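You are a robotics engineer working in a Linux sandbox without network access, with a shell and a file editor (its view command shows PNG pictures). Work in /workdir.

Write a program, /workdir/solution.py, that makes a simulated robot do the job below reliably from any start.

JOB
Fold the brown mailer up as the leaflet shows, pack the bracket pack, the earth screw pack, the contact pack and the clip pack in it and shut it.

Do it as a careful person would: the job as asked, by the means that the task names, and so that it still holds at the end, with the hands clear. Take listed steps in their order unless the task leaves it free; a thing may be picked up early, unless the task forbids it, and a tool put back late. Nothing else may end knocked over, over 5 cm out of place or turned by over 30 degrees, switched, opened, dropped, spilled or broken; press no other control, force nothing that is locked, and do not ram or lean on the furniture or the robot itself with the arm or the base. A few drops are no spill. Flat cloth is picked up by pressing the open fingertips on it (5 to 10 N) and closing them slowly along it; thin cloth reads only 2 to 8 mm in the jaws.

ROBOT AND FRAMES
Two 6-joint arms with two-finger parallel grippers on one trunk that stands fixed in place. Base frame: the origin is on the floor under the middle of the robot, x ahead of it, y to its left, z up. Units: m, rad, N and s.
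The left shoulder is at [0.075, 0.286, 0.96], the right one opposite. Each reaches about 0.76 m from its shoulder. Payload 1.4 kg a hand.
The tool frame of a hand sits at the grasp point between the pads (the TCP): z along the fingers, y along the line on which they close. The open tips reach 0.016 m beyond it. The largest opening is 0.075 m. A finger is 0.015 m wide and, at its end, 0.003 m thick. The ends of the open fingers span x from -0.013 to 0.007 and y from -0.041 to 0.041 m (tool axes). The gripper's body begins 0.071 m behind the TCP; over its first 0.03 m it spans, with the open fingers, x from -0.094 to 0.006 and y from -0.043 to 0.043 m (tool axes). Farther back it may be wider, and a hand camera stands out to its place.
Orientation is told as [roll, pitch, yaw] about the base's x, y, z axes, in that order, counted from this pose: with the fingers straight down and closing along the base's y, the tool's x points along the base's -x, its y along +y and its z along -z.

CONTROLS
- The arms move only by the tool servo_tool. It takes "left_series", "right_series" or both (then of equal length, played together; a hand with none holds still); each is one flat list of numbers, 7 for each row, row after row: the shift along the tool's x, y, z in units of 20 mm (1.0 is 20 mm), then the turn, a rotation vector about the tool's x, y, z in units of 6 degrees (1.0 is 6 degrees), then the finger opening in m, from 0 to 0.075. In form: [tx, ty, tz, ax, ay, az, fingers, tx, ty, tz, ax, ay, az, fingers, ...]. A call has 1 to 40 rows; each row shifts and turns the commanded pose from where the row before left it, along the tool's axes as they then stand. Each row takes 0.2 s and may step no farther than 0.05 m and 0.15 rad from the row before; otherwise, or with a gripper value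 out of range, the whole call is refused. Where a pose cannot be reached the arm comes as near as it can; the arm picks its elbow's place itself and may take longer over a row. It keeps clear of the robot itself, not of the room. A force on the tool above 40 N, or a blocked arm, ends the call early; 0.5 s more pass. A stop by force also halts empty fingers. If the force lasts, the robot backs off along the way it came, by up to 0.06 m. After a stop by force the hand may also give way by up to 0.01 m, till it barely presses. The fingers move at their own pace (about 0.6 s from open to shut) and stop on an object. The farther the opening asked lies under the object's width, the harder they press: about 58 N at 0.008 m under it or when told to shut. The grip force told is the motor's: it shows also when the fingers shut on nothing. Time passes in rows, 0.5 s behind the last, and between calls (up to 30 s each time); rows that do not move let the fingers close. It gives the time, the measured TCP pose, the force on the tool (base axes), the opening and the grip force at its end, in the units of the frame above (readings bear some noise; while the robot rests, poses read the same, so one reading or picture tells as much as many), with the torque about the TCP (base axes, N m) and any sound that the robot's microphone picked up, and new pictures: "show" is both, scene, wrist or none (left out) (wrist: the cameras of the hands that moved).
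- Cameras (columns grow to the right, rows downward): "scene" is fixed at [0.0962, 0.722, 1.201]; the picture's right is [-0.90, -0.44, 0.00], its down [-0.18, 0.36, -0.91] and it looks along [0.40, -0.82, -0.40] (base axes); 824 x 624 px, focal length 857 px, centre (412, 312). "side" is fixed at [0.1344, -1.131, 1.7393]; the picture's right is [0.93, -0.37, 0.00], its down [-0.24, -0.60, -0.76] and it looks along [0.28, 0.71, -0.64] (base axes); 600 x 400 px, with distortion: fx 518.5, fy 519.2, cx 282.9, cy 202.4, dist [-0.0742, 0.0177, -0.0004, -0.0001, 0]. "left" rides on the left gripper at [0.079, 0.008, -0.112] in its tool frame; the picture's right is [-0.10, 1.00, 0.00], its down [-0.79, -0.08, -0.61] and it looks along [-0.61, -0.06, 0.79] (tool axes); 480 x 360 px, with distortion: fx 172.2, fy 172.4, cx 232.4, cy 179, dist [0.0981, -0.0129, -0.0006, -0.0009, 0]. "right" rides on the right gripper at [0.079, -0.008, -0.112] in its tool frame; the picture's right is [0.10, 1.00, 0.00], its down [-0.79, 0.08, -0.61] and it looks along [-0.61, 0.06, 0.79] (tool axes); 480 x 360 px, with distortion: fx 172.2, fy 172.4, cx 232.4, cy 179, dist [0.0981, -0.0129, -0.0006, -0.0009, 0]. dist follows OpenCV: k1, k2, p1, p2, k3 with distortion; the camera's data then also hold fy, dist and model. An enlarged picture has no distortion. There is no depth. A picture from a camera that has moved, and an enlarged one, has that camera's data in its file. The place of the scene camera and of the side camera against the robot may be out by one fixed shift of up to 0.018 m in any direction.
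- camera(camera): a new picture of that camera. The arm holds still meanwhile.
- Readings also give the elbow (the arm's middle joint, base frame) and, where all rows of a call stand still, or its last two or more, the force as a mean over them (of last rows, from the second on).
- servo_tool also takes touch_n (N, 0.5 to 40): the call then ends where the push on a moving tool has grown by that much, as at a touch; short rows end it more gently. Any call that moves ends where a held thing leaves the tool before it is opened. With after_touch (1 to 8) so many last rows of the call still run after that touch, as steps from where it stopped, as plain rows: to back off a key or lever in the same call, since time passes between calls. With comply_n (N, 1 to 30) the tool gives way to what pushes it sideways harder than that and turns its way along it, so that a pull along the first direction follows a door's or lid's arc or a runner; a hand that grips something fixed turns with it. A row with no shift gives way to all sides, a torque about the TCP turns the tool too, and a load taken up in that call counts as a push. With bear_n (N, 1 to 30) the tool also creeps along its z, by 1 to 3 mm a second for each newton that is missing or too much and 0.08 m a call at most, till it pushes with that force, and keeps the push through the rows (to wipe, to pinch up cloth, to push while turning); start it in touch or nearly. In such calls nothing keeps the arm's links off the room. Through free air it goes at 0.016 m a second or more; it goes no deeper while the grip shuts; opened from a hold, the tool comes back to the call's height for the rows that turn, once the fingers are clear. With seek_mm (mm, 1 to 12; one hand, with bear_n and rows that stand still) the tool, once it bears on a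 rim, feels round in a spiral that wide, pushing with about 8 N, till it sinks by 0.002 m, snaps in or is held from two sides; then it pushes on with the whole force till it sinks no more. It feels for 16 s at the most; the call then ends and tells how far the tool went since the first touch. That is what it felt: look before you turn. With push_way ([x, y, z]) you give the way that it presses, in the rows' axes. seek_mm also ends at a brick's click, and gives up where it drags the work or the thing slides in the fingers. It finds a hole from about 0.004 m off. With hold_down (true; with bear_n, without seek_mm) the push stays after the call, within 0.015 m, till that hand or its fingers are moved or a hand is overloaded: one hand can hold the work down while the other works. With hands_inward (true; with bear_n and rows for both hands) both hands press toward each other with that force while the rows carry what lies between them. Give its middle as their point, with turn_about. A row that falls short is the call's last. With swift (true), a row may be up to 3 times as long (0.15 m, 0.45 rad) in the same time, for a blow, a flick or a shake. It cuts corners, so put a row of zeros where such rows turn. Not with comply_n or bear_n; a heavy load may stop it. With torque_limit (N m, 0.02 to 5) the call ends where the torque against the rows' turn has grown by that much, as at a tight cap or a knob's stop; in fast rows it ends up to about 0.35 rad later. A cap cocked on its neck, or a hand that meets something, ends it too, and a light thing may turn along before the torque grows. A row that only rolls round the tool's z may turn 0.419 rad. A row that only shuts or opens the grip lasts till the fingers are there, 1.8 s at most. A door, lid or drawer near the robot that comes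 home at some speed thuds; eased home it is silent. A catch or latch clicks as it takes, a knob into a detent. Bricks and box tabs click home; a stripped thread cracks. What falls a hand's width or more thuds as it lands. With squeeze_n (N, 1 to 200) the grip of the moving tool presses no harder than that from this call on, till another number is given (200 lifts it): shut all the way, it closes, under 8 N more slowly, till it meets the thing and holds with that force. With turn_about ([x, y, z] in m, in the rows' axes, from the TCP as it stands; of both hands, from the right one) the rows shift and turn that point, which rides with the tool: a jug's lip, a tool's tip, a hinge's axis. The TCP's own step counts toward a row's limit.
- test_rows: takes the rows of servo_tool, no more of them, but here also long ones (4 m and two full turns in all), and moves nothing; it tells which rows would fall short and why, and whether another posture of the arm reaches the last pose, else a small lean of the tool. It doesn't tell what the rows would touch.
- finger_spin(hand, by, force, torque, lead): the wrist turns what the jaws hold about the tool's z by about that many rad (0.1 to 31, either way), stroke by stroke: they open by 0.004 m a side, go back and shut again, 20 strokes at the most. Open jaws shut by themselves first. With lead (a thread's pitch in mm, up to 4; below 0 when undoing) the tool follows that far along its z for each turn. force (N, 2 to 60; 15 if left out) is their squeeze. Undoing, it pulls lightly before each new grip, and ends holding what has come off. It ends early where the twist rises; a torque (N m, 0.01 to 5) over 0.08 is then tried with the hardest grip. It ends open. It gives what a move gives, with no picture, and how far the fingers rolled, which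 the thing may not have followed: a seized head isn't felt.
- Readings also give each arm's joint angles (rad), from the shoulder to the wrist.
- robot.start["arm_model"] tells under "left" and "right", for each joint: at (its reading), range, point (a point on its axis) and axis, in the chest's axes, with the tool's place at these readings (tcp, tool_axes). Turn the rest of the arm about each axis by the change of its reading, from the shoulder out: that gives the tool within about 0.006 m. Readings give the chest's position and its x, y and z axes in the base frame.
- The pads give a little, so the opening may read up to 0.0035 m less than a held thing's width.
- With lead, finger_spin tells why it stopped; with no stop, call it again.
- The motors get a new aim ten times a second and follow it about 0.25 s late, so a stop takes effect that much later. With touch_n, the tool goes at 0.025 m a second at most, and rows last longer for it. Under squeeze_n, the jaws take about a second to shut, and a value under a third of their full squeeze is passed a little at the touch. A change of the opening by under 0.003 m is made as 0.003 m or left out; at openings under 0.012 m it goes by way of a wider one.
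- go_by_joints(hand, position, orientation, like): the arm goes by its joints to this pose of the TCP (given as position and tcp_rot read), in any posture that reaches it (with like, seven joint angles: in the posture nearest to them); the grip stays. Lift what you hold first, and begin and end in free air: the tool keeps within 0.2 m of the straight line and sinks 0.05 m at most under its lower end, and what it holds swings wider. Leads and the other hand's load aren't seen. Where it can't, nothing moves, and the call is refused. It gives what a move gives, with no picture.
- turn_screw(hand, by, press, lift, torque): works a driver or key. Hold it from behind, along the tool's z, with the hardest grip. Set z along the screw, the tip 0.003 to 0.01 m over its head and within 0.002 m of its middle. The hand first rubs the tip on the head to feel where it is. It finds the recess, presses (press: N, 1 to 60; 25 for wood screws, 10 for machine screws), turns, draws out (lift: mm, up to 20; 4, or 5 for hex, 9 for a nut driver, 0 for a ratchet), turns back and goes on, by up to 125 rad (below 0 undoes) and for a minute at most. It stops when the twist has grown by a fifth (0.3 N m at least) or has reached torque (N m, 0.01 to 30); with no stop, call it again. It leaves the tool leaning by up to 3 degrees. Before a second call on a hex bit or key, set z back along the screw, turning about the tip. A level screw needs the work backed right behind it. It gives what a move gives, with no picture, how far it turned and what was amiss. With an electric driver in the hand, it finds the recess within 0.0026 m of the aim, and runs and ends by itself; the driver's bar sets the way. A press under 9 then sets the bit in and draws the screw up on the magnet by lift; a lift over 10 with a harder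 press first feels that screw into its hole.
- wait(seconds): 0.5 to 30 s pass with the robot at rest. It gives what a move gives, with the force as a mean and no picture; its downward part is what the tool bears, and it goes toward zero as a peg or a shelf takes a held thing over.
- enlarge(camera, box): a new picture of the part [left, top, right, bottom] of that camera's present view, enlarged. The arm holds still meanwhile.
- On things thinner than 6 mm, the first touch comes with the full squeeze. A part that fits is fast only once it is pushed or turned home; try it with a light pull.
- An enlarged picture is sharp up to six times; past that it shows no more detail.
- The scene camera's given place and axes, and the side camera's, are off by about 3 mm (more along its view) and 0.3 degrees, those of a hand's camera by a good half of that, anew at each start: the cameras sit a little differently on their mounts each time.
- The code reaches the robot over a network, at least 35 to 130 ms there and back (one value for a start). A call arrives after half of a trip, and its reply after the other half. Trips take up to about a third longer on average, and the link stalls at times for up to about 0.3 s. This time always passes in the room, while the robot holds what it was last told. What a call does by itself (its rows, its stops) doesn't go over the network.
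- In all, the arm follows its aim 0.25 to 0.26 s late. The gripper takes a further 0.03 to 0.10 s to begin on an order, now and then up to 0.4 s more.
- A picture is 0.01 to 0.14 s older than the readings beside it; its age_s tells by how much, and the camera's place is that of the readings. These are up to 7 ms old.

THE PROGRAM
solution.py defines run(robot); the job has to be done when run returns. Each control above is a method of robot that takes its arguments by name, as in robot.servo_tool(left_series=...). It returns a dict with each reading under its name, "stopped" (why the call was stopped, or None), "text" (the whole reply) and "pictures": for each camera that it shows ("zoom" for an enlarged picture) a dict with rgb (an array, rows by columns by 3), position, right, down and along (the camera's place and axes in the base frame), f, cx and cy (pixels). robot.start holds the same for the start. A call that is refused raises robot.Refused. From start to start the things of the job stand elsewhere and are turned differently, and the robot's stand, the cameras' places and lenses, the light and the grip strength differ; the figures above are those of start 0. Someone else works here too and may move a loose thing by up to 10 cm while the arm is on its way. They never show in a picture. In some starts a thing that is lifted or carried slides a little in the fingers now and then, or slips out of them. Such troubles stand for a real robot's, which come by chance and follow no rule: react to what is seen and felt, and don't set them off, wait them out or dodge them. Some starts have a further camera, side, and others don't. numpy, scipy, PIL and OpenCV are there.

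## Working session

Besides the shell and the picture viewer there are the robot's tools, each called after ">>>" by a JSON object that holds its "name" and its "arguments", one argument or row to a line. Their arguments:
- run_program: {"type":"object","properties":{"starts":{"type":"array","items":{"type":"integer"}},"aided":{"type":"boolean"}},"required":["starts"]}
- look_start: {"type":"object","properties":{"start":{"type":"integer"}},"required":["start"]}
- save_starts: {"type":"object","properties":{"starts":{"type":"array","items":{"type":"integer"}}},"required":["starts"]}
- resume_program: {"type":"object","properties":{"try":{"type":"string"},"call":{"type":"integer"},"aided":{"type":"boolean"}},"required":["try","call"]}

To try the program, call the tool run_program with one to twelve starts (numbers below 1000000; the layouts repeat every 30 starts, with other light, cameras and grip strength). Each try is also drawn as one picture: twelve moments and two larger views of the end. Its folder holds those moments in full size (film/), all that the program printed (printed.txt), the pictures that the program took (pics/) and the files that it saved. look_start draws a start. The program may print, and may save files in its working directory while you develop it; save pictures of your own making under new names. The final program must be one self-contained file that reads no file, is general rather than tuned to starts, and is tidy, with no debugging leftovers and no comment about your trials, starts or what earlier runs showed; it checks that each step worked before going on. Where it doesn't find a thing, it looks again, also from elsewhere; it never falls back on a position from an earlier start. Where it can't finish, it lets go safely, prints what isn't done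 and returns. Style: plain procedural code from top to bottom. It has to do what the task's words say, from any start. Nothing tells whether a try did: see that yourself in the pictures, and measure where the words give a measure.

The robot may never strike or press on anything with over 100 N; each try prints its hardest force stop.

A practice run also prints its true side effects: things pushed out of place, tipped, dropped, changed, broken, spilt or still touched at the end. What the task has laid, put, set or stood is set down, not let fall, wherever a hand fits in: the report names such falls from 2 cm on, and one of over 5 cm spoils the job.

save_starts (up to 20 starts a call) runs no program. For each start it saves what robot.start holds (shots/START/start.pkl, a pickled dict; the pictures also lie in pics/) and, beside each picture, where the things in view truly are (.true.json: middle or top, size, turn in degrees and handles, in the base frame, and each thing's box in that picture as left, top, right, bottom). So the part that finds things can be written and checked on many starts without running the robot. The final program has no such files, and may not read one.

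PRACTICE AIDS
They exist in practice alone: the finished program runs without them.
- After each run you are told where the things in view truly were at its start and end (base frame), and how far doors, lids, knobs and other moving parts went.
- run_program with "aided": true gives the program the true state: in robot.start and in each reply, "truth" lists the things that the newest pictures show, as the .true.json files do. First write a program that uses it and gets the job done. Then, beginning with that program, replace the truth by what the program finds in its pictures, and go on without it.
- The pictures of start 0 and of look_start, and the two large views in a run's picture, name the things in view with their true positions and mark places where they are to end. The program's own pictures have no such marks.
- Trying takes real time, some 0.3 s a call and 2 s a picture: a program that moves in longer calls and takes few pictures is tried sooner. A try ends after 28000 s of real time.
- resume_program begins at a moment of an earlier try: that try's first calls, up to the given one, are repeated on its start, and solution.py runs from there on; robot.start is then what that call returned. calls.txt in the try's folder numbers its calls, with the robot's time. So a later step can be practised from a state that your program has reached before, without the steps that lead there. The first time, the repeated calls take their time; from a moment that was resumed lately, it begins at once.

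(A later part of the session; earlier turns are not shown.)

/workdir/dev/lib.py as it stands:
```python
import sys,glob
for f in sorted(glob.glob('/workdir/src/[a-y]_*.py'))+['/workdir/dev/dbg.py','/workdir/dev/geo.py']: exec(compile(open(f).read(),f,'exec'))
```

```bash
cd /workdir && cat src/g_run.py src/f_lid.py; cat dev/mk.py dev/dbg.py
```

```text
# ---------------------------------------------------------------- the job

def prepare():
    clear_work_area()
    x = max(0.365, G['front'] + 0.16)
    drag_blank(x, 0.02, np.interp(x, (0.365, 0.47), (8, 22)))
    clear_work_area()


def give_up():
    """Opens the hands where they are and lifts them clear."""
    for h in HANDS:
        ARM[h].update(q=motor(h), load=np.zeros(6))
        go(h, (*aim(h), min(OPEN, opening(h) + 0.02), NO_PUSH), still=3)
        let_go(h, 0.08, 0.04)
        park(h)


STEPS = [('finding the mailer and the packs', survey), ('making room', prepare), ('folding the front wall', fold_front_wall),
         ('folding the back wall', fold_back_wall), ('folding the right ears', fold_right_ears),
         ('folding the left ears', fold_left_ears), ('folding the left side', fold_left_side), ('folding the right side', fold_right_side),
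         ('creasing the tuck flap', fold_tuck), ('packing', pack_all), ('folding the wings', fold_wings), ('shutting the lid', shut_mailer)]


def run(robot):
    begin(robot)
    for i, (_, step) in enumerate(STEPS):
        try:
            step()
            mark(step.__name__)
        except (Stuck, robot.Refused) as trouble:
            give_up()
            print(f'Stopped: {trouble}. Not done:', ', '.join(what for what, _ in STEPS[i:]))
            return
    print('The mailer is folded, packed and shut.')


# ---------------------------------------------------------------- the lid

AT_LID = (-70, 120, 200), (-10, -42, -10)


def on_panel(h, name, point, folds):
    """A point of the flat blank (z up from the card's middle) in the box frame, mirrored for the right hand."""
    x, mirror = X.copy(), np.array([1, SIDE[h], 1])
    for crease, deg in folds.items():
        x[CREASE[crease]] = np.radians(deg)
    R, t = frames(x)[name]
    return mirror * to_box(R @ (mirror * point) / 1000 + t)


def crease_tuck(h):
    """Takes the tuck flap by its side edge and twists it forward."""
    start = angle('lid')

    def at(lid, deg, w, y=62.0):
        R = box_axes() @ ry(-angle('back wall') - lid - deg) @ rz(-18 * SIDE[h]) @ rx(-90 * SIDE[h]) @ DOWN
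        return spot(h, on_panel(h, 'tuck flap', (276, y, 0), {'lid': lid, 'tuck flap': deg}), R, w)

    reach(h, spot(h, (0, 220, 230), (-50, -10, 0), 0.05), at(start, 0, 0.05, 150), at(start, 0, 0.05, 120))
    go(h, at(start, 0, 0.05), step=0.015)
    go(h, at(start, 0, 0), still=4, squeeze_n=25)
    note('pinch', h)
    held = opening(h) > 0.0005
    for lid, deg in ((-10, 25), (-24, 55), (-36, 85), (-44, 112)):
        go(h, at(lid, deg, 0), step=0.015, turn=0.1)
        note(deg, h)
    go(h, at(-28, 85, 0), at(-15, 60, 0), step=0.015, turn=0.1)
    go(h, at(-15, 58, 0.035), still=2, squeeze_n=200)
    go(h, at(-15, 58, 0.035, 150), at(-5, 15, 0.035, 190), spot(h, (40, 220, 220), (-50, -10, -20), 0.035))
    note('done', h)
    return held


def fold_tuck(h='left'):
    hold_for(h, on_side_wall, TURNED_LEFT)
    go(OTHER[h], on_side_wall(OTHER[h], down=12))
    for _ in range(3):
        crease_tuck(h)
        expect('lid', -10, 6)
        expect('tuck flap', 50, 12)
        peek(h, *AT_LID)
        if angle('tuck flap') > 30:
            leave_wall(OTHER[h], on_side_wall)
            park(OTHER[h])
            return
    raise Stuck('the tuck flap does not stay bent')


def fold_wing(h, goal=166):
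    """The front finger swings a wing round its crease, while the jaws close and pinch it towards the lid."""
    name = h + ' lid wing'
    start = angle(name)

    def at(deg, gap=0.0, force=0.0):
        folds = {name: deg, 'lid': angle('lid') + 2.5 * force * cos(deg)}
        point, below = (on_panel(h, name, (193, 133, z), folds) for z in (-1.5, -2.5))
        normal = below - point
        R = rz(SIDE[h] * np.interp(deg, (0, 130), (16, 4))) @ pitched(h, -angle('lid'), -75, -90)
        w = np.interp(deg, (85, 140, 180), (OPEN, 0.034, 0.002))
        return spot(h, point + (gap - 1.2 * force + np.interp(deg, (20, 70), (4, 1.5))) * normal, R, w, -1, -force * normal)

    side = box_axes()[:, 1] * SIDE[h]
    first = at(start, 12)
    reach(h, spot(h, (40, 230, 180), (-45, -10, -60), OPEN), (first[0] + 0.03 * side, *first[1:]), first)
    note('behind', h, -1)
    for part in np.array_split(np.arange(start, goal, 6), 4):
        go(h, *[at(deg, 0, np.interp(deg, (135, 150), (2.2, 0))) for deg in part], step=0.012, squeeze_n=15)
        note('%.0f' % part[-1], h, -1)
    go(h, at(goal), still=12)
    note('pinch', h, -1)
    go(h, *[at(deg, 2) for deg in np.arange(goal - 5, 125, -5)])
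    note('open', h, -1)
    go(h, *[at(deg, 2) for deg in np.arange(125, 86, -5)])
    note('open', h, -1)
    go(h, (aim(h)[0] + 0.06 * side, first[1], OPEN, NO_PUSH))
    note('done', h, -1)
    go(h, spot(h, (40, 230, 180), (-45, -10, -60), OPEN))


def fold_wings():
    for h, place in (('right', TURNED_RIGHT), ('left', (0.425, -0.03, 2))):
        name = h + ' lid wing'
        hold_for(h, on_side_wall, place)
        go(OTHER[h], on_side_wall(OTHER[h], down=12))
        for goal in (166, 170, 173, 175):
            fold_wing(h, goal)
            expect(name, 94, 8)
            expect('lid', angle('lid'), 4)
            peek(h, *AT_LID)
            if angle(name) > 86:
                break
        leave_wall(OTHER[h], on_side_wall)
        if angle(name) < 80:
            raise Stuck(f'the {name} does not stay in')


def press_side_wall(h, force=18):
    """Holds the mailer down by the top of a side wall, leaning away from the lid's path."""
    def at(z, down=0):
        return spot(h, (-5, 103, z), pitched(h, -18, -42, 0), 0.009, 0, (0, 0, -down))

    reach(h, at(130), at(78), tolerance=0.002)
    go(h, at(63), step=0.004)
    go(h, at(63, force))
    note('pressed', h)


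def shut_lid(h):
    """One finger brings the lid down while the other bends the tuck flap in behind the front wall."""
    def on_lid(lid, theta, w, push=(0, 0, 0), gap=0.0, y=55.0, radius=79):
        slant = np.interp(theta, (15, 50, 85), (-5, 8, 32))
        R = box_axes() @ rx(SIDE[h] * np.interp(theta, (15, 85), (14, 0))) @ ry(-theta) @ rz(-SIDE[h] * slant) @ rx(-90 * SIDE[h]) @ DOWN
        point = to_world(on_panel(h, 'lid', (124.6 + radius, y, -1.5 - gap), {'lid': lid}) * (1, SIDE[h], 1))
        return point - R @ (0.004, SIDE[h] * w / 2, 0.014), R, w, np.r_[box_axes() @ push, 0]

    def astride(lid, tuck, force=2.3, **more):
        bend = 2.5 * np.clip((tuck - start) / 50, 0, 1)
        push = -force * np.array([cos(lid), 0, sin(lid)]) - bend * np.array([cos(lid + tuck), 0, sin(lid + tuck)])
        return on_lid(lid, lid + tuck / 2, min(OPEN, 0.082 * cos(tuck / 2) + 0.003 * sin(tuck / 2)), push, **more)

    lid, start = angle('lid'), angle('tuck flap')
    reach(h, spot(h, (40, 230, 200), (-50, -10, 0), OPEN), astride(lid, start, 0, gap=18, y=130))
    go(h, astride(lid, start, 0, gap=18), step=0.015)
    go(h, *[astride(deg, start) for deg in np.linspace(lid, 38, 6)], step=0.012)
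    note('lowered', h)
    steps = (39, 70), (40, 88), (42, 104), (45, 115), (52, 115), (58, 115), (63, 114), (68, 113)
    follow(h, [astride(*step) for step in steps], limit=10, step=0.008, tries=3)
    note('in', h)
    go(h, on_lid(70, 112, 0.056, (-1, 0, -4)), on_lid(72, 98, 0.068, (-1, 0, -5)), still=1, step=0.008, unload=True)
    note('open', h)
    go(h, on_lid(80, 85, 0.068, (-1, 0, -6)), on_lid(90, 80, 0.068, (0, 0, -6)), step=0.008)
    note('down', h)
    go(h, on_lid(90, 80, 0.068, (0, 0, -13)), still=3)
    note('press', h)
    go(h, on_lid(90, 80, 0.068, gap=10), on_lid(90, 80, 0.068, gap=70, y=130))
    note('free', h)


def shut_mailer(h='left'):
    o = OTHER[h]
    for _ in range(4):
        park(h)
        peek(o, *BESIDE)
        press_side_wall(o)
        peek(h, *BESIDE)
        shut_lid(h)
        let_go(o, 0.08)
        park(o)
        expect('lid', 88, 25)
        expect('tuck flap', 88, 15)
        peek(h, *BESIDE)
        if angle('lid') > 84:
            park(h)
            return
    raise Stuck('the lid does not stay shut')
# mk.py FIRST:LAST [run mark]   or   mk.py EXP [run mark]
import sys,pickle,base64,glob
s=''.join(open(f).read() for f in sorted(glob.glob('/workdir/src/[a-y]_*.py'))+['/workdir/dev/dbg.py'])
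if ':' in sys.argv[1]: s+='\ndef run(robot): run_steps(robot,%r,%r)\n'%tuple(sys.argv[1].split(':'))
else: s+=open('/workdir/dev/'+sys.argv[1]+'.py').read()
if len(sys.argv)>2:
    d=(glob.glob('/workdir/runs/%03d_*'%int(sys.argv[2])) if sys.argv[2].isdigit() else glob.glob('/workdir/runs/'+sys.argv[2]))[0]
    m=pickle.load(open(d+'/marks.pkl','rb'))[sys.argv[3]]
    s+='\nSTATE=%r\n'%base64.b64encode(pickle.dumps(m)); print(d,m[0])
open('/workdir/solution.py','w').write(s)
# dev helpers (not in the final program)
import pickle, os, copy
np.set_printoptions(precision=4, suppress=True, linewidth=170)
def overlay(view, x=None, scale=2):
    x = X if x is None else x
    im = np.clip(view['rgb'][..., ::-1] * 200, 0, 255).astype(np.uint8); im[view['hidden'], 0] = 160
    im = cv2.resize(im, None, fx=scale, fy=scale, interpolation=cv2.INTER_CUBIC)
    uv, d = edge_pixels(view, x, EDGE_PANEL, EDGE_POINT)
    for u in uv[d > .03]: cv2.circle(im, tuple(int(v) for v in np.clip((u + .5) * scale, -99, 9999)), 1, (0, 0, 255), -1)
    for u in find_edges(view, x, 3)[3]: cv2.circle(im, tuple(int(v) for v in (u + .5) * scale), 1, (0, 255, 0), -1)
    return im
def sheet(ims, cols, path='/tmp/l.png', width=None):
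    ims = list(ims); ims += [ims[0] * 0] * (-len(ims) % cols)
    im = np.vstack([np.hstack(ims[i:i + cols]) for i in range(0, len(ims), cols)])
    if width: im = cv2.resize(im, None, fx=width / im.shape[1], fy=width / im.shape[1], interpolation=cv2.INTER_AREA)
    cv2.imwrite(path, im)
def truth(r=None):
    return {t['name'].replace('brown mailer ', ''): t for t in (r or G['last']).get('truth', [])}
def true_box(r=None):
    m = truth(r)['brown mailer']
    return np.array([*m['centre'][:2], np.radians((m['yaw'] + 270) % 360 - 180)])
def short_name(n):
    return ''.join(w[:1] if i < len(n.split()) - 1 else w[:2] for i, w in enumerate(n.split()))
def ang(r=None):
    T = {n: t for n, t in truth(r).items() if not G.get('hide') or not any(k in n for k in G['hide'])}; m = T.get('brown mailer', {})
    return ' '.join(short_name(n) + '=%.0f' % t['now'] for n, t in sorted(T.items()) if 'now' in t and abs(t['now']) > G.get('min', 1.5)) + (' | %.0f %.0f %.0f a%.0f t%.0f' % (*(np.array(m['centre']) * 1000 - [0, 0, 741]), m['yaw'] + 90, m['tilt']) if m else '')
def note(tag, h=None, finger=0):
    if h is None: print(tag, ang()); return
    print(tag, h[0], tip_place(h, finger).round(1), 'e', ((where(h)[0] - aim(h)[0]) @ box_axes() * 1000).round().astype(int), 'w%.1f' % (1000 * G['last'][h + '_gripper_width']), ang(), extra())
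    if 'sim' in G: G['sim'].snap(tag)
    elif G.get('film'): call('camera', camera=G['film'])
def extra():
    s = ''
    if G.get('short', 0) > 1e-3: s += ' SHORT %.0f' % (G['short'] * 1000)
    if G.get('stop'): s += ' STOP ' + ' '.join(l for l in G['stop'].split('\n') if not l.startswith(('left', 'right', 't:', 'chest', 'truth', 'stops so')))[:130]
    if G.get('sound'): s += ' SOUND ' + G['sound']
    if G.get('tight'): s += ' TIGHT ' + ' '.join('%s%d:%.2f' % (*k, v) for k, v in sorted(G.pop('tight').items()))
    G['short'] = 0; G['stop'] = G['sound'] = None
    return s + (' :: ' + G['sim'].news() if 'sim' in G else '')
_call = call
def call(name, **k):
    r = _call(name, **k); G['n'] = G.get('n', 0) + 1
    for l in r['text'].split('\n'):
        if 'sound' in l.lower() or 'click' in l.lower() or 'thud' in l.lower(): G['sound'] = (G.get('sound') or '') + l[:120]
    for t in r.get('truth', []): G.setdefault('T', {})[t['name'].replace('brown mailer ', '')] = t
    return r
_command = command
def command(h):
    q = ARM[h]['q']; lo, hi = ARM[h]['range'].T
    for j, m in enumerate(np.minimum(q - lo, hi - q)):
        if m < (.6 if j == 2 else .16): G.setdefault('tight', {})[h[0], j + 1] = min(m, G.get('tight', {}).get((h[0], j + 1), 9))
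    return _command(h)
_look = look
def look(h, *a, **k):
    if 'sim' in G:
        X[:3] = true_box(); G['view'] = None
        for n, t in truth().items():
            if n in CREASE: X[CREASE[n]] = np.radians(t['now'])
        return True
    p0 = to_box(where(h)[0]); before = copy.deepcopy((X, G['cov'], ARM)); sure = [n for n, i in CREASE.items() if G['cov'][i, i] < np.radians(3.5) ** 2]
    ok = _look(h, *a, **k); T = truth()
    r = {k: v for k, v in G['last'].items() if k != 'arm_model'}; r['pictures'] = {h: dict(r['pictures'][h], rgb=cv2.imencode('.png', r['pictures'][h]['rgb'])[1])}
    G.setdefault('shots', []).append((h, before, r, G['n']))
    err = ((X[:3] - true_box()) * [1000, 1000, 57.3]).round() if 'brown mailer' in T else ''
    print(' look#%d' % (len(G['shots']) - 1), h[0], 'OK' if ok else 'FAILED', '%.2f %.0f' % (G['share'], G['surprise']), 'moved', (to_box(where(h)[0]) - p0).round(1), 'err', err,
          ' '.join('%s=%.0f/%s' % (short_name(n), angle(n), '%.0f' % T[n]['now'] if n in T else '?') for n in CREASE if n not in sure or abs(angle(n) - T.get(n, {}).get('now', angle(n))) > 3))
    return ok
_spot_pack, _is_packed, _table_front = spot_pack, is_packed, table_front
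def spot_pack(name):
    t = truth().get(name)
    if 'sim' in G:
        yaw = PLACE.get(name, (0, 0, 0))[2]; PLACE[name] = np.array([*t['centre'][:2], yaw + wrapped(t['yaw'] - yaw, 180)]); return 1
    c = _spot_pack(name)
    if c and t and 'front' in G: print('  pack', name, '%.2f' % c, PLACE[name].round(3), 'err', ((PLACE[name][:2] - t['centre'][:2]) * 1000).round(), '%.0f' % wrapped(PLACE[name][2] - t['yaw'], 180))
    return c
def is_packed(name):
    t = truth().get(name)
    if 'sim' in G: return (abs(to_box(np.array(t['centre']))[:2]) < (56, 94)).all()
    c = _is_packed(name); print('  packed', name, c, t and (to_box(np.array(t['centre'])).round(), 'yaw %.0f' % wrapped(t['yaw'] - np.degrees(X[2]), 180), t.get('tilt'))); return c
def table_front(view):
    f = G['FRONT'] if 'sim' in G else _table_front(view); print('  front %.3f' % f); return f
SKIP = ('robot', 'last', 'marks', 'sim', 'shots', 'view')
def mark(name):
    print('MARK', name, G.get('n'), 't=%.0f' % G['last']['t'], ang())
    if 'sim' in G: return
    G.setdefault('marks', {})[name] = copy.deepcopy((G['n'], X, ARM, PLACE, {k: v for k, v in G.items() if k not in SKIP}))
    pickle.dump(G['marks'], open('marks.pkl', 'wb'))
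def restore(robot):
    import base64
    n, x, arm, place, g = pickle.loads(base64.b64decode(STATE))
    G.update(g, robot=robot, last=dict(robot.start)); ARM.update(arm); X[:] = x; PLACE.update(place)
def dump():
    if 'sim' not in G: pickle.dump(G.get('shots', []), open('shots.pkl', 'wb'))
def now(name): return G['T'][name]['now']
_settle = settle_command
def settle_command(h):
    if 'sim' in G: ARM[h]['sure'] = True; return
    p = where(h)[0]; _settle(h); print(' resync', h[0], ARM[h]['sure'], ((where(h)[0] - p) * 1000).round())


_run, _begin = run, begin
def run_steps(robot, first=None, last=None):
    global begin
    names = [f.__name__ for _, f in STEPS]
    STEPS[:] = STEPS[names.index(first) if first else 0:names.index(last) + 1 if last else None]
    if 'STATE' in globals(): begin = restore
    elif 'sim' in G: begin = lambda r: None
    try: _run(robot)
    finally: dump()
```

```bash
cd /workdir && cat src/d_pack.py
```

```text
# ---------------------------------------------------------------- the packs
# For each pack: the hand that takes it, its hues (degrees), its size (mm) and its slot in the mailer (x, y, yaw).
# A grip is (turn, pitch, roll): the way that the hand faces against the pack's length, and how it leans.

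PACKS = {'bracket pack': dict(hand='left', hues=(205, 235), size=(110, 40, 24), slot=(30, 0, -90)),
         'earth screw pack': dict(hand='left', hues=(120, 160), size=(55, 40, 18), slot=(-19, 49, 0)),
         'contact pack': dict(hand='right', hues=(14, 27), size=(58, 36, 20), slot=(-19, -1, 0)),
         'clip pack': dict(hand='right', hues=(-12, 11), size=(52, 38, 18), slot=(-19, -50, 0))}
PLACE = {}
WORK_WIDTH = 0.3
VIEWS = (((0.275, 0.2, 0.995), (0, 0, 0)), ((0.32, 0.37, 0.96), (0, -12, -5)), ((0.38, 0.08, 0.88), (0, -10, -30)),
         ((0.39, 0.17, 0.85), (-25, 0, 0)), ((0.36, 0.05, 0.84), (-10, 15, -80)), ((0.44, 0.08, 0.85), (0, -35, -10)))


def rim(name, place):
    """Points round the top of a pack that lies at this place."""
    ring = [(u, v, 1) for u in np.linspace(-0.5, 0.5, 11) for v in np.linspace(-0.5, 0.5, 5) if 0.5 in (abs(u), abs(v))]
    return np.multiply(ring, PACKS[name]['size']) / 1000 @ rz(place[2]).T + (*place[:2], TABLE)


def obstacles(but=None, mailer=True):
    R, t = map(np.array, zip(*frames(X).values()))
    clouds = [rim(name, place) for name, place in PLACE.items() if name != but]
    return np.vstack(clouds + [placed(R, t, EDGE_PANEL, EDGE_POINT), placed(R, t, INNER_PANEL, INNER_POINT)] * mailer)


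def spot_pack(name):
    """Notes where the latest picture shows a pack on the table, and gives how much of its outline is seen."""
    for pixels in blobs(G['view'], PACKS[name]['hues']):
        place, misfit, clear = fit_block(G['view'], pixels, PACKS[name]['size'])
        if misfit < 1.5 + 0.04 * np.ptp(pixels, axis=0).max() and 0.1 < place[0] < 0.8 and abs(place[1]) < 0.72:
            yaw = PLACE.get(name, place)[2]
            PLACE[name] = np.array([*place[:2], yaw + wrapped(place[2] - yaw, 180)])
            return clear + 0.01
    return 0


def is_packed(name):
    """Whether the latest picture shows this pack inside the mailer's walls."""
    for pixels in blobs(G['view'], PACKS[name]['hues']):
        x, y, _ = to_box(on_level(G['view'], pixels.mean(0), TABLE + 0.018))
        if abs(x) < 56 and abs(y) < 94:
            return True
    return False


def find_pack(name):
    h = PACKS[name]['hand']
    for hand, view in ((h, VIEWS[1]), (h, VIEWS[0]), (h, ((0.3, 0.42, 0.95), (0, 0, 25))), (OTHER[h], VIEWS[0])):
        if hand != h:
            park(h)
        reach(hand, *swing(hand, fixed(hand, *view)))
        look(hand, spread=0)
        if hand != h:
            park(hand)
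        if spot_pack(name):
            return
    raise Stuck(f'the {name} is not seen')


def survey():
    """Finds the blank, the packs and the table's edge. The blank, seen from many sides, tells the arms' errors."""
    go_both({h: [(aim(h)[0] + (0, 0, 0.03), *fixed(h, (0, 0, 0))[1:]), parked(h)] for h in HANDS})
    fronts, best = [], {}
    for h in HANDS:
        for view in VIEWS:
            reach(h, fixed(h, *view))
            if not look(h, **({} if fronts else dict(spread=0.25, turn=177))):
                continue
            if view == VIEWS[0] or not fronts:
                fronts.append(table_front(G['view']))
            for name in PACKS:
                if spot_pack(name):
                    quality = spot_pack(name) / np.linalg.norm(where(h)[0] - (*PLACE[name][:2], TABLE - 0.1))
                    best[name] = max(best.get(name, (0,)), (quality, *PLACE[name]))
        park(h)
    if not fronts:
        raise Stuck('the mailer is not seen')
    G['front'] = max(fronts)
    PLACE.update({name: np.array(found[1:]) for name, found in best.items()})
    for name in PACKS.keys() - best.keys():
        find_pack(name)
        park(PACKS[name]['hand'])


def jaw_span(name, grip):
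    return PACKS[name]['size'][0 if grip[0] % 180 else 1] / 1000


def at_pack(name, place, grip, gap=None, lift=0.0, back=0.0):
    """The waypoint that has a pack at this place between the fingertips, gap (m) wider than it or else shut on it."""
    turn, pitch, roll = grip
    R = rz(place[2] + turn) @ rx(roll) @ ry(pitch) @ DOWN
    low = (PACKS[name]['size'][2] - 11 + lift + 3 * abs(sin(pitch))) / 1000 + 0.25 * jaw_span(name, grip) * abs(sin(roll))
    w = 0.0 if gap is None else min(OPEN, jaw_span(name, grip) + gap)
    return np.array([*place[:2], TABLE + low]) - R @ (-0.003, 0, 0.014 + back / 1000), R, w, NO_PUSH


def grip_ease(name, place, grip, points):
    return ease(PACKS[name]['hand'], [at_pack(name, place, grip, 0.02, *way) for way in ((20, 70), (0, 35), (0, 0), (35, 0))], points)


def easiest_grip(name, grips):
    points = obstacles(but=name)
    scores = [grip_ease(name, PLACE[name], grip, points) for grip in grips]
    costs = [0.025 * abs(roll) + 0.003 * abs(pitch + 12) + 0.15 * bool(turn % 180) for turn, pitch, roll in grips]
    return grips[np.argmax(np.subtract(scores, costs) + 9 * np.greater(scores, 0))] if max(scores) > 0 else None


def holds_pack(name, grip):
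    return abs(opening(PACKS[name]['hand']) - jaw_span(name, grip)) < 0.007


def back_off(h):
    p, R = where(h)
    go(h, (p, R, min(OPEN, max(opening(h), 0.04) + 0.012), NO_PUSH), still=2)
    go(h, (p - 0.05 * R[:, 2] + (0, 0, 0.06), R, ARM[h]['w'], NO_PUSH))


def take_pack(name, grips):
    """Takes a pack, after a close look has shown it where it was expected. Gives the grip, or None if none fits."""
    h = PACKS[name]['hand']
    for _ in range(7):
        grip, was = easiest_grip(name, grips), PLACE[name]
        if grip is None:
            return None
        reach(h, *swing(h, at_pack(name, was, grip, 0.02, 60, 70)), at_pack(name, was, grip, 0.02, 20, 70))
        look(h, spread=0)
        clear = spot_pack(name)
        place = PLACE[name]
        note(f'{name} {grip} {clear:.2f} {place - was}', h)
        if not clear:
            find_pack(name)
        elif clear > 0.7 and np.linalg.norm((place - was) / (0.015, 0.015, 15)) < 1:
            reach(h, at_pack(name, place, grip, 0.02, 0, 40))
            reach(h, at_pack(name, place, grip, 0.02), step=0.012, tolerance=0.002)
            go(h, at_pack(name, place, grip), still=6, squeeze_n=14)
            if holds_pack(name, grip):
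                go(h, at_pack(name, place, grip, None, 15), at_pack(name, place, grip, None, 32), step=0.012)
            note('lifted', h)
            if holds_pack(name, grip):
                return grip
            back_off(h)
    raise Stuck(f'the {name} could not be taken')


def carry_pack(name, grip, waypoints):
    """Carries the pack on; tells whether it is still held, and else lifts the empty hand clear."""
    h = PACKS[name]['hand']
    for _ in range(2):
        if reach(h, *waypoints, step=0.025) or not holds_pack(name, grip):
            break
        waypoints = waypoints[-1:]
    if not holds_pack(name, grip):
        back_off(h)
        return False
    return True


def release_pack(name, place, grip, lift=0.0):
    h = PACKS[name]['hand']
    reach(h, at_pack(name, place, grip, None, lift + 28 * (not grip[2]), 28 * bool(grip[2])), step=0.015, tolerance=0.002)
    go(h, at_pack(name, place, grip, None, lift + 4), at_pack(name, place, grip, None, lift - 2), step=0.006)
    note('down', h)
    go(h, at_pack(name, place, grip, 0.005, lift - 1), still=3)
    go(h, at_pack(name, place, grip, 0.005, lift, 25), at_pack(name, place, grip, 0.005, lift + 40, 70), step=0.015)


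def packing_grips(name):
    return [(turn, pitch, 0) for turn in (0, 180) for pitch in ((0, -12) if PACKS[name]['size'][0] > 100 else (-22,))]


def in_the_way(name):
    return (SIDE[PACKS[name]['hand']] * rim(name, PLACE[name])[:, 1]).min() < WORK_WIDTH


def free_place(name, grip):
    """A place beside the work where the pack can be set down from this grip and taken again for packing."""
    g, points = SIDE[PACKS[name]['hand']], obstacles(but=name)
    places = [(x, g * y, yaw) for x in np.arange(0.33, 0.5, 0.03) for y in (0.34, 0.38, 0.42, 0.46) for yaw in range(0, 360, 45)]
    places.sort(key=lambda p: np.linalg.norm(np.subtract(p[:2], PLACE[name][:2])) + 0.3 * abs(sin(p[2])))
    for place in places:
        edge = rim(name, place)
        if (edge[:, 0].min() > G['front'] + 0.025 and np.abs(edge[:, 1]).min() > WORK_WIDTH + 0.012
                and cdist(edge[:, :2], points[:, :2]).min() > 0.04 and grip_ease(name, place, grip, points) > 0.5
                and max(grip_ease(name, place, again, points) for again in packing_grips(name)) > 0.7):
            return np.array(place)
    return None


def set_aside(name):
    """Moves a pack to a free place beside the work; tells whether it did."""
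    h, short = PACKS[name]['hand'], PACKS[name]['size'][0] < 65
    grips = [(turn, pitch, roll) for turn in range(0, 360, 90 if short else 180) for pitch in (30, 15, 0, -22, -40) for roll in (0, -12, 12)]
    for _ in range(4):
        grip = easiest_grip(name, grips)
        if grip is None or free_place(name, grip) is None:
            return False
        grip = take_pack(name, grips)
        if grip is None:
            return False
        place = free_place(name, grip)
        moved = place is not None
        place = place if moved else PLACE[name]
        if carry_pack(name, grip, swing(h, at_pack(name, place, grip, None, 32))):
            release_pack(name, place, grip)
            PLACE[name] = place
            if moved:
                return True
        else:
            find_pack(name)
    return False


def clear_work_area():
    for h in HANDS:
        names = [name for name, pack in PACKS.items() if pack['hand'] == h]
        for name in sorted(names, key=lambda name: -abs(PLACE[name][1])) * 2:
            if in_the_way(name):
                set_aside(name)
        park(h)


def look_inside(h):
    peek(h, (-40, 70, 180), (0, -8, -40))


def pack_in(name):
    h, (x, y, yaw) = PACKS[name]['hand'], PACKS[name]['slot']
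    g, long = SIDE[h], PACKS[name]['size'][0] > 100

    def at(x, y):
        return *to_world((x, y, 0))[:2], np.degrees(X[2]) + yaw

    look_inside(h)
    for _ in range(5):
        if is_packed(name):
            del PLACE[name]
            return
        reach(h, spot(h, (-70, 240, 170), (0, -10, -30), OPEN))
        grip = take_pack(name, packing_grips(name))
        if grip is None:
            set_aside(name)
            continue
        grip = (0, grip[1], 25 * long)
        beside = swing(h, at_pack(name, at(-15, g * 250), grip, None, 36))
        if carry_pack(name, grip, beside + [at_pack(name, at(-15, g * 195), grip, None, 78)]):
            if carry_pack(name, grip, [at_pack(name, at(min(x, -5), y), grip, None, 78)]):
                release_pack(name, at(x, y), grip, 3 + 4 * long)
        look_inside(h)
        if not is_packed(name):
            find_pack(name)
    raise Stuck(f'the {name} is not in the mailer')


def pack_all():
    for h in HANDS:
        for name, pack in PACKS.items():
            if pack['hand'] == h:
                pack_in(name)
        park(h)
```

```bash
cd /workdir && cat src/b_see.py; cat /tmp/mock.py; ls /tmp/*.py
```

```text
# ---------------------------------------------------------------- seeing

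REACHES = (30, 22, 15, 10, 6, 4, 3, 3)
FINGER = [[(x, y, z) for x in (-9, 6) for y in (-2, 6) for z in (17,)] + [(x, y, -12) for x in (-30, 7) for y in (-2, 12)],
          [(x, y, -12) for x in (-30, 7) for y in (-2, 12)] + [(x, y, -47) for x in (-60, 8) for y in (-2, 27)],
          [(x, y, -47) for x in (-60, 8) for y in (-2, 27)] + [(x, y, -72) for x in (-96, 8) for y in (-40, 32)]]


def project(view, points):
    """Pixels of points given in the camera's own axes."""
    return points[..., :2] / np.maximum(points[..., 2:], 0.005) * view['f'] + view['centre']


def fill(mask, pixels):
    hull = cv2.convexHull(np.clip(pixels, -4000, 4000).astype(np.float32))
    cv2.fillConvexPoly(mask, np.round(hull * 4).astype(np.int32), 1, shift=2)


def sample(image, pixels):
    flat = pixels.reshape(-1, pixels.shape[-2], 2).astype(np.float32)
    return cv2.remap(image.astype(np.float32), flat[..., 0], flat[..., 1], cv2.INTER_LINEAR).reshape(pixels.shape[:-1])


def camera_pose(view, x):
    h = view['hand']
    p, R = true_pose(h, view['q'], x)
    e = x[FIRST[h]:]
    return p + R @ (view['mount'][0] + e[9:12]), R @ view['mount'][1] @ expr(e[12:15])


def robot_mask(view):
    """The pixels that the robot's own hands and forearms may cover."""
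    mask = np.zeros(view['rgb'].shape[:2], np.uint8)
    c, C = camera_pose(view, X)
    ball = np.array([(x, y, z) for x in (-1, 0, 1) for y in (-1, 0, 1) for z in (-1, 0, 1) if x or y or z])
    ball = ball / np.linalg.norm(ball, axis=1)[:, None]
    for h in HANDS:
        q = motor(h)
        p, R = true_pose(h, q)
        half = 500 * G['last'][h + '_gripper_width']
        parts = [p + np.add(piece, (0, half, 0)) * (1, g, 1) / 1000 @ R.T for piece in FINGER for g in (1, -1)]
        parts.append(p + np.array([(x, y, z) for x in (-96, 10) for y in (-50, 50) for z in (-70, -112)]) / 1000 @ R.T)
        if h != view['hand']:
            joints = fk(h, q, True)[3]
            wrist, lens = p + R @ (-0.044, 0, -0.17), p + R @ (0.086, 0, -0.12)
            for a, b, r in ((wrist, lens, 0.03), (wrist, joints[3], 0.07), (joints[3], joints[2], 0.06), (joints[2], joints[1], 0.06)):
                parts.append(np.vstack([a + r * ball, b + r * ball]))
        for part in parts:
            inside = (part - c) @ C
            if (inside[:, 2] > 0.005).sum() > 2:
                fill(mask, project(view, inside[inside[:, 2] > 0.005]))
    return mask


def make_view(pic, h):
    """A picture without distortion or colour cast, with a map of what is card (+1) and what is not (-1)."""
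    f, centre = np.array([pic['f'], pic.get('fy') or pic['f']]), np.array([pic['cx'], pic['cy']]) - 0.5
    lens = np.array([[f[0], 0, centre[0]], [0, f[1], centre[1]], [0, 0, 1]])
    rgb = cv2.undistort(pic['rgb'].astype(np.float32) + 0.01, lens, np.array(pic.get('dist', np.zeros(5))))
    blank = np.pad(rgb[1:-1, 1:-1, 0] == 0, 1, constant_values=True)
    some = rgb[::3, ::3].reshape(-1, 3)
    total = some.sum(1) + 1
    warmth = (some[:, 0] - some[:, 2]) / total
    white = (total > np.percentile(total, 55)) & (some.max(1) < 250)
    white &= warmth < np.percentile(warmth[white], 8) + 0.04
    rgb /= np.median(some[white], 0)
    p, R = read(h)
    mount = (pic['position'] - p) @ R, R.T @ square([pic['right'], pic['down'], pic['along']])
    view = dict(rgb=rgb, f=f, centre=centre, hand=h, q=motor(h), mount=mount)
    view['hidden'] = cv2.dilate(robot_mask(view) | blank, np.ones((5, 5), np.uint8)) > 0
    smooth = cv2.GaussianBlur(rgb, (0, 0), 0.8)
    light = smooth.mean(2)
    warmth = (smooth[..., 0] - smooth[..., 2]) / (light + 0.05)
    card = np.clip((warmth - 0.25) / 0.1, -1, 1)
    card[(light < 0.12) | (warmth > 1.15) | (view['hidden'] & (card < 0.9))] = 0
    gy, gx = np.gradient(np.log(light + 0.05))
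    view.update(card=card, brown=rgb[..., 0] - rgb[..., 2], hsv=cv2.cvtColor(smooth, cv2.COLOR_RGB2HSV),
                slopes=[cv2.GaussianBlur(g, (0, 0), 1.0) for g in (gx * gx, gx * gy, gy * gy)])
    return view


def outline_points():
    """Points along the cut edges and creases: panel number, place, tangent and outward normal (m)."""
    rows = []
    for k, (_, _, _, outline) in enumerate(PANELS.values()):
        corners = np.array(outline, float)
        for a, b in zip(corners, np.roll(corners, -1, 0)):
            length = np.linalg.norm(b - a)
            t = (b - a) / length
            n = np.array([t[1], -t[0]])
            n *= np.sign(n @ (a - corners.mean(0)))
            count = max(1, int(length / 5))
            rows += [(k, *(a + t * (2 + (length - 4) * (i + 0.5) / count)) / 1000, 0, *t, 0, *n, 0) for i in range(count)]
    rows = np.array(rows)
    return rows[:, 0].astype(int), rows[:, 1:4], rows[:, 4:7], rows[:, 7:]


def inner_points():
    """Points spread over the panels: panel number and place (m)."""
    grid = np.array([(x, y, 0) for x in range(-117, 305, 18) for y in range(-225, 235, 18)]) / 1000
    panel, index = np.nonzero([(grid @ normals.T < offsets).all(1) for normals, offsets in BOUNDS])
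    return panel, grid[index]


EDGE_PANEL, EDGE_POINT, EDGE_ALONG, EDGE_OUT = outline_points()
BOUNDS = [(EDGE_OUT[EDGE_PANEL == k], (EDGE_OUT * EDGE_POINT).sum(1)[EDGE_PANEL == k]) for k in range(len(PANELS))]
INNER_PANEL, INNER_POINT = inner_points()
SLABS = [np.array([(x, y, z) for x, y in p[3] for z in (-1.5, 1.5)]) / 1000 for p in PANELS.values()]


def panels_in(view, x):
    """Rotation and shift of each panel in the camera's axes."""
    c, C = camera_pose(view, x)
    poses = frames(x).values()
    return np.array([C.T @ R for R, _ in poses]), np.array([(t - c) @ C for _, t in poses])


def silhouette(view, x):
    mask = np.zeros(view['card'].shape, np.uint8)
    for slab, R, t in zip(SLABS, *panels_in(view, x)):
        points = slab @ R.T + t
        if points[:, 2].max() > 0.02:
            fill(mask, project(view, points))
    return mask


def placed(R, t, panel, points):
    return np.einsum('nij,nj->ni', R[panel], points) + t[panel]


def edge_pixels(view, x, panel, points):
    inside = placed(*panels_in(view, x), panel, points)
    return project(view, inside), inside[:, 2]


def find_edges(view, x, reach):
    """Where the mailer's silhouette is seen, within reach pixels of where x puts it."""
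    R, t = panels_in(view, x)
    facing = -np.sign((R[:, :, 2] * t).sum(1))
    points = EDGE_POINT + np.outer(facing[EDGE_PANEL], (0, 0, 0.0015))
    uv, depth = edge_pixels(view, x, EDGE_PANEL, points)
    along, out = (edge_pixels(view, x, EDGE_PANEL, points + 0.001 * d)[0] - uv for d in (EDGE_ALONG, EDGE_OUT))
    normal = along[:, ::-1] * (1, -1) / (np.linalg.norm(along, axis=1)[:, None] + 1e-9)
    normal *= np.sign((normal * out).sum(1))[:, None]
    steps = np.arange(-reach - 4, reach + 4.1, 0.5)
    line = uv[:, None] + steps[:, None] * normal[:, None]
    model = sample(silhouette(view, x), uv[:, None] + np.array([-2, 4, 7])[:, None] * normal[:, None])
    expected = (depth > 0.03) & (model[:, 0] > 0.5) & (model[:, 1:].max(1) < 0.5)
    card, brown = sample(view['card'], line), sample(view['brown'], line)
    span = max(6, reach)
    sums = np.cumsum(np.pad(card, ((0, 0), (span + 1, span))), 1)
    n = len(steps)
    split = (2 * sums[:, span:span + n] - sums[:, :n] - sums[:, 2 * span:2 * span + n]) / (2 * span)
    i = np.arange(len(uv))
    j = 8 + (split - 0.1 * (steps / reach) ** 2)[:, 8:-8].argmax(1)
    near = j[:, None] + np.arange(-6, 4)
    drop = brown[i[:, None], near - 2] - brown[i[:, None], near + 2]
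    weight = np.maximum(drop - 0.5 * drop.max(1)[:, None], 0) + 1e-9
    offset = (steps[near] * weight).sum(1) / weight.sum(1)
    clear = sample(view['hidden'], line)[i[:, None], j[:, None] + np.arange(-2, 8)].max(1) < 0.5
    found = expected & clear & (split[i, j] > 0.6)
    expected &= np.abs(card[:, n // 2 - 8:n // 2 + 9]).mean(1) > 0.6
    return EDGE_PANEL[found], points[found], normal[found], (uv + offset[:, None] * normal)[found], expected.sum()


def fit(view, x, reaches):
    """Refines x on the silhouette. Gives x, its covariance and the share of the visible outline that it explains."""
    h = view['hand']
    free = list(range(19)) + list(range(FIRST[h], FIRST[h] + 21))
    prior = np.linalg.inv(G['cov'])
    x = x.copy()
    for reach in reaches:
        panel, points, normal, target, expected = find_edges(view, x, reach)
        if len(panel) < 12:
            return x, G['cov'], 0
        miss = ((edge_pixels(view, x, panel, points)[0] - target) * normal).sum(1)
        J = np.zeros((len(miss), len(x)))
        for k in free:
            nudged = x.copy()
            nudged[k] += 1e-5
            J[:, k] = (((edge_pixels(view, nudged, panel, points)[0] - target) * normal).sum(1) - miss) / 1e-5
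        step = np.zeros(len(x))
        for scale in (1.0, 0.5, 0.3, 0.3):
            weight = 1 / (1 + ((miss + J @ step) / (scale * reach)) ** 2) ** 2 / (0.4 * reach) ** 2
            H = prior + J.T @ (J * weight[:, None])
            step = np.linalg.solve(H, prior @ (X - x) - J.T @ (weight * miss))
        x += step
    return x, np.linalg.inv(H), (np.abs(miss + J @ step) < 1.5).sum() / max(expected, len(miss), 60)


def forget(indices, sigma, value=None):
    """Drops what is known of these parts of the estimate."""
    G['cov'][indices, :] = G['cov'][:, indices] = 0
    G['cov'][indices, indices] = np.square(sigma)
    if value is not None:
        X[indices] = value


def disturb(mm, deg):
    G['cov'][BOX, BOX] += np.square([mm / 1000, mm / 1000, np.radians(deg)])


def expect(name, deg, sigma):
    forget([CREASE[name]], np.radians(sigma), np.radians(deg))


def covered(points, R, t):
    """Which of these points (in the camera's axes) lie behind a panel."""
    hidden = np.zeros(len(points), bool)
    for (normals, offsets), axes, origin in zip(BOUNDS, R, t):
        eye, local = -origin @ axes, (points - origin) @ axes
        beyond = np.flatnonzero(local[:, 2] * np.sign(eye[2]) < -0.002)
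        hit = eye + (local[beyond] - eye) * (eye[2] / (eye[2] - local[beyond, 2:]))
        hidden[beyond] |= (hit @ normals.T < offsets).all(1)
    return hidden


def evidence(view, x):
    """How well the picture bears out x: card within its silhouette and contrast across its visible edges."""
    R, t = panels_in(view, x)
    points = placed(R, t, EDGE_PANEL, EDGE_POINT)
    uv = project(view, points)
    du, dv = (project(view, placed(R, t, EDGE_PANEL, EDGE_POINT + 0.005 * EDGE_ALONG)) - uv).T
    a, b, c = (sample(slope, uv) for slope in view['slopes'])
    length = np.hypot(du, dv) + 1e-9
    across, along = a * dv * dv - 2 * b * du * dv + c * du * du, a * du * du + 2 * b * du * dv + c * dv * dv
    contrast = np.sqrt(np.maximum(across - along / 2, 0)) / length
    visible = ~covered(points, R, t) & (points[:, 2] > 0.03) & (sample(~view['hidden'], uv) > 0.5)
    edges = ((contrast / (contrast + 0.04) - 0.4) * np.minimum(length, 8))[visible].sum()
    return edges + 0.06 * view['card'][silhouette(view, x) > 0].sum()


def scan(view, x, name):
    """Tries a crease at all angles, and puts the one that the picture bears out into x and into the estimate."""
    i, degs, scores = CREASE[name], np.arange(-30, 130, 2.0), []
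    for deg in degs:
        x[i] = np.radians(deg)
        scores.append(evidence(view, x) - 3 * np.log1p((x[i] - X[i]) ** 2 / G['cov'][i, i]))
    weights = np.exp((scores - max(scores)) / 1.5) * (np.abs(degs - degs[np.argmax(scores)]) < 15)
    best = np.average(degs, weights=weights)
    expect(name, best, np.hypot(1.5, np.average((degs - best) ** 2, weights=weights) ** 0.5))
    x[i] = X[i]


def search(view, spread, turn):
    """Looks for the mailer up to spread (m) and turn (degrees) from where it was, and makes that the estimate."""
    c, C = camera_pose(view, X)
    R, t = panels_in(view, X)
    points = placed(R, t, INNER_PANEL, INNER_POINT)
    weight = ~covered(points, R, t) * np.abs((R[INNER_PANEL, :, 2] * points).sum(1)) / np.linalg.norm(points, axis=1)
    points = points @ C.T + c - (X[0], X[1], 0)
    steps = np.arange(-spread, spread + 0.001, 0.0125)
    places = np.array([(X[0] + dx, X[1] + dy, 0) for dx in steps for dy in steps])
    tries = []
    for deg in np.arange(-turn, turn + 1, 6):
        scores = sample(view['card'], project(view, (points @ rz(deg).T + places[:, None] - c) @ C)) @ weight
        tries.append((scores.max(), *places[scores.argmax(), :2], X[2] + np.radians(deg)))
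    forget(BOX, (0.05, 0.05, 0.2))
    fits = []
    for _, *place in sorted(tries, reverse=True)[:5]:
        X[BOX] = place
        fits.append(fit(view, X, REACHES)[0])
    X[BOX] = max(fits, key=lambda x: evidence(view, x))[BOX]
    X[2] = (X[2] + np.pi) % (2 * np.pi) - np.pi


def study(view, spread=0.125, turn=42):
    """Updates the estimate from one wrist picture; tells whether the picture fits it."""
    slack = list(range(FIRST[view['hand']] + 15, FIRST[view['hand']] + 21))
    forget(slack, ARM_SIGMA[15:], 0)
    before = X.copy(), G['cov'].copy()
    doubtful = [name for name, i in CREASE.items() if G['cov'][i, i] > np.radians(3.5) ** 2]
    for afresh in (False, True)[:1 + (spread > 0)]:
        if afresh:
            search(view, spread, turn)
        x, cov, share = fit(view, X, REACHES)
        if doubtful:
            for name in doubtful:
                scan(view, x, name)
            x, cov, share = fit(view, x, REACHES[3:])
        surprise = (x - X) @ np.linalg.solve(G['cov'], x - X)
        G['share'], G['surprise'] = share, surprise  # dev
        if share > 0.6 and surprise < 150:
            X[:], G['cov'] = x, cov
            return True
        X[:], G['cov'] = before[0], before[1].copy()
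    return False


def look(h, **search_range):
    G['view'] = make_view(call('camera', camera=h)['pictures'][h], h)
    return study(G['view'], **search_range)


def table_front(view):
    """The x of the table's front edge, where its neutral top ends against the reddish floor."""
    c, C = camera_pose(view, X)
    xs, ys = np.arange(0.14, 0.38, 0.004), np.arange(-0.5, 0.5, 0.005)
    uv = project(view, (np.array([[(x, y, TABLE) for y in ys] for x in xs]) - c) @ C)
    red, green, blue = (np.log(sample(view['rgb'][..., i], uv) + 0.02) for i in range(3))
    bare = (sample(~view['hidden'], uv) > 0.99) & (sample(view['hsv'][..., 1], uv) < 0.25)
    floor = np.clip((red + blue) / 2 - green - 0.02, -0.02, 0.02) * bare
    return xs[np.cumsum(floor.sum(1)).argmax()]


def on_level(view, pixel, z):
    """The point at height z that a pixel shows."""
    c, C = camera_pose(view, X)
    ray = C @ np.r_[(pixel - view['centre']) / view['f'], 1]
    return c + ray * (z - c[2]) / min(ray[2], -1e-3)


def blobs(view, hues):
    """The pixels of each patch of strong colour within these hues, the largest first."""
    hue, strength, light = view['hsv'].transpose(2, 0, 1)
    mask = ((hue - hues[0]) % 360 < hues[1] - hues[0]) & ((strength > 0.3) | (strength * light > 0.09)) & (light > 0.08)
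    count, labels = cv2.connectedComponents(cv2.dilate(mask.astype(np.uint8), np.ones((3, 3), np.uint8)))
    cores = np.bincount(labels[mask & (strength > (0.55 if 0 < hues[0] < 90 else 0.42))], minlength=count)
    return [np.argwhere(mask & (labels == k))[:, ::-1] for k in np.argsort(-cores)[:3] if cores[k] > 8]


def fit_block(view, pixels, size):
    """Fits a block of this size (mm), lying on the table, into a patch's outline.

    Gives its x, y and yaw (degrees), the misfit (pixels) and the share of the outline that nothing hides."""
    c, C = camera_pose(view, X)
    ways = np.array([(cos(deg), sin(deg)) for deg in range(0, 360, 10)])
    extent = pixels @ ways.T
    clear = sample(~view['hidden'], pixels[extent.argmax(0)] + ways) > 0.99
    corners = np.array([(x, y, z) for x in (-0.5, 0.5) for y in (-0.5, 0.5) for z in (0, 1)]) * size / 1000

    def miss(place):
        uv = project(view, (corners @ rz(place[2]).T + (*place[:2], TABLE) - c) @ C)
        beyond = (uv @ ways.T).max(0) - extent.max(0) - 0.3
        return np.where(clear | (beyond < 0), beyond, 0.05 * beyond)

    x, y, _ = on_level(view, pixels.mean(0), TABLE + size[2] / 2000)
    best = min((least_squares(miss, (x, y, yaw), x_scale=(0.01, 0.01, 20)) for yaw in (10, 55, 100, 145)), key=lambda r: r.cost)
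    return best.x, np.sqrt(np.mean(best.fun ** 2)), clear.mean()
# kinematic mock: checks joint margins / reach / room along the planned waypoints
exec(open('/workdir/dev/lib.py').read())
class Rb: Refused=KeyError
rb=Rb(); rb.start=pickle.load(open('/workdir/shots/20/start.pkl','rb'))
ST={}; TAG=['']
def mock_send(commands,**k):
    for h in commands:
        a=ARM[h]; a['cmd']=commands[h][-1][:2]; p,R=fk(h,a['q'])
        G['last'].update({h+'_position':list(p),h+'_tcp_rot':list(Rotation.from_matrix(R@DOWN).as_euler('xyz')),h+'_joint angles':list(np.insert(a['q'],2,0)),h+'_gripper_width':max(a['w'],G.get('minw',.003))})
    G['rows']=G.get('rows',0)+max(map(len,commands.values()))+3
    return True
send=mock_send
def command(h):
    a=ARM[h]; q=a['q']; lo,hi=a['range'].T; m=np.minimum(q-lo,hi-q)-(0,0,.3,0,0,0); s=ST.setdefault((TAG[0],h[0]),{})
    P=np.vstack([p for k,p in pieces(h,q,a['w']) if k>1]); P=np.vstack([P]+[(p[:len(p)//2]+p[len(p)//2:])/2 for k,p in pieces(h,q,a['w']) if k in(2,3)]); x,y,z=P.T; wall=G['front']+.55
    def low(k,v,e=''):
        if v<s.get(k,(9,))[0]: s[k]=(v,e)
    low('J',m.min(),m.argmin()+1); low('short',-G.get('short',0)); G['short']=0
    low('slab',np.hypot(np.maximum(x-.16,0),np.maximum(abs(z-.85)-.03,0)).min()); low('wall',(wall-x).min())
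    low('leaf',np.max([wall-.18+.25*(z-TABLE)-x,y+.12,z-1.03],0).min()); o=abs(y)>.3
    if o.any(): low('side',z[o].min()-TABLE-.024)
    return (*fk(h,q),a['w'])
def call(n,**k): return G['last']
def note(*a): pass
def mark(*a): pass
def look(h,**k): return True
def settle_command(h): ARM[h]['sure']=True
def learn(h): pass
def reset(front,box,folds={}):
    G.clear(); ST.clear(); begin(rb); PLAY[:]=0; G['front']=front; X[:3]=box[0],box[1],np.radians(box[2]); TAG[0]='-'
    for n,a in folds.items(): X[CREASE[n]]=np.radians(a)
    go_both({h:[parked(h)] for h in HANDS}); ST.clear()
def report(pre=''):
    for (t,h),s in ST.items():
        bad=[('J%d %.2f'%(s['J'][1],s['J'][0]),s['J'][0]<.2),('short %.0f'%(-1e3*s['short'][0]),s['short'][0]<-.001)]+[('%s %.0f'%(k,1e3*s[k][0]),s[k][0]<.03) for k in ('slab','wall','leaf','side') if k in s]
        if any(b for _,b in bad): print(pre,t,h,', '.join(w for w,b in bad if b))
    ST.clear()
def do(tag,f,*a,**k): TAG[0]=tag; return f(*a,**k)
/tmp/a.py
/tmp/b.py
/tmp/c.py
/tmp/c1.py
/tmp/c2.py
/tmp/c3.py
/tmp/c4.py
/tmp/col.py
/tmp/d.py
/tmp/e.py
/tmp/f.py
/tmp/g.py
/tmp/g1.py
/tmp/g2.py
/tmp/geo.py
/tmp/h.py
/tmp/hs.py
/tmp/i.py
/tmp/lay.py
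/tmp/m1.py
/tmp/m2.py
/tmp/m3.py
/tmp/mock.py
/tmp/mont.py
/tmp/o.py
/tmp/o1.py
/tmp/q.py
/tmp/r.py
/tmp/r1.py
/tmp/sh.py
/tmp/shots.py
/tmp/t.py
/tmp/t0.py
/tmp/t1.py
/tmp/t2.py
/tmp/t3.py
/tmp/t4.py
/tmp/t5.py
/tmp/top.py
```

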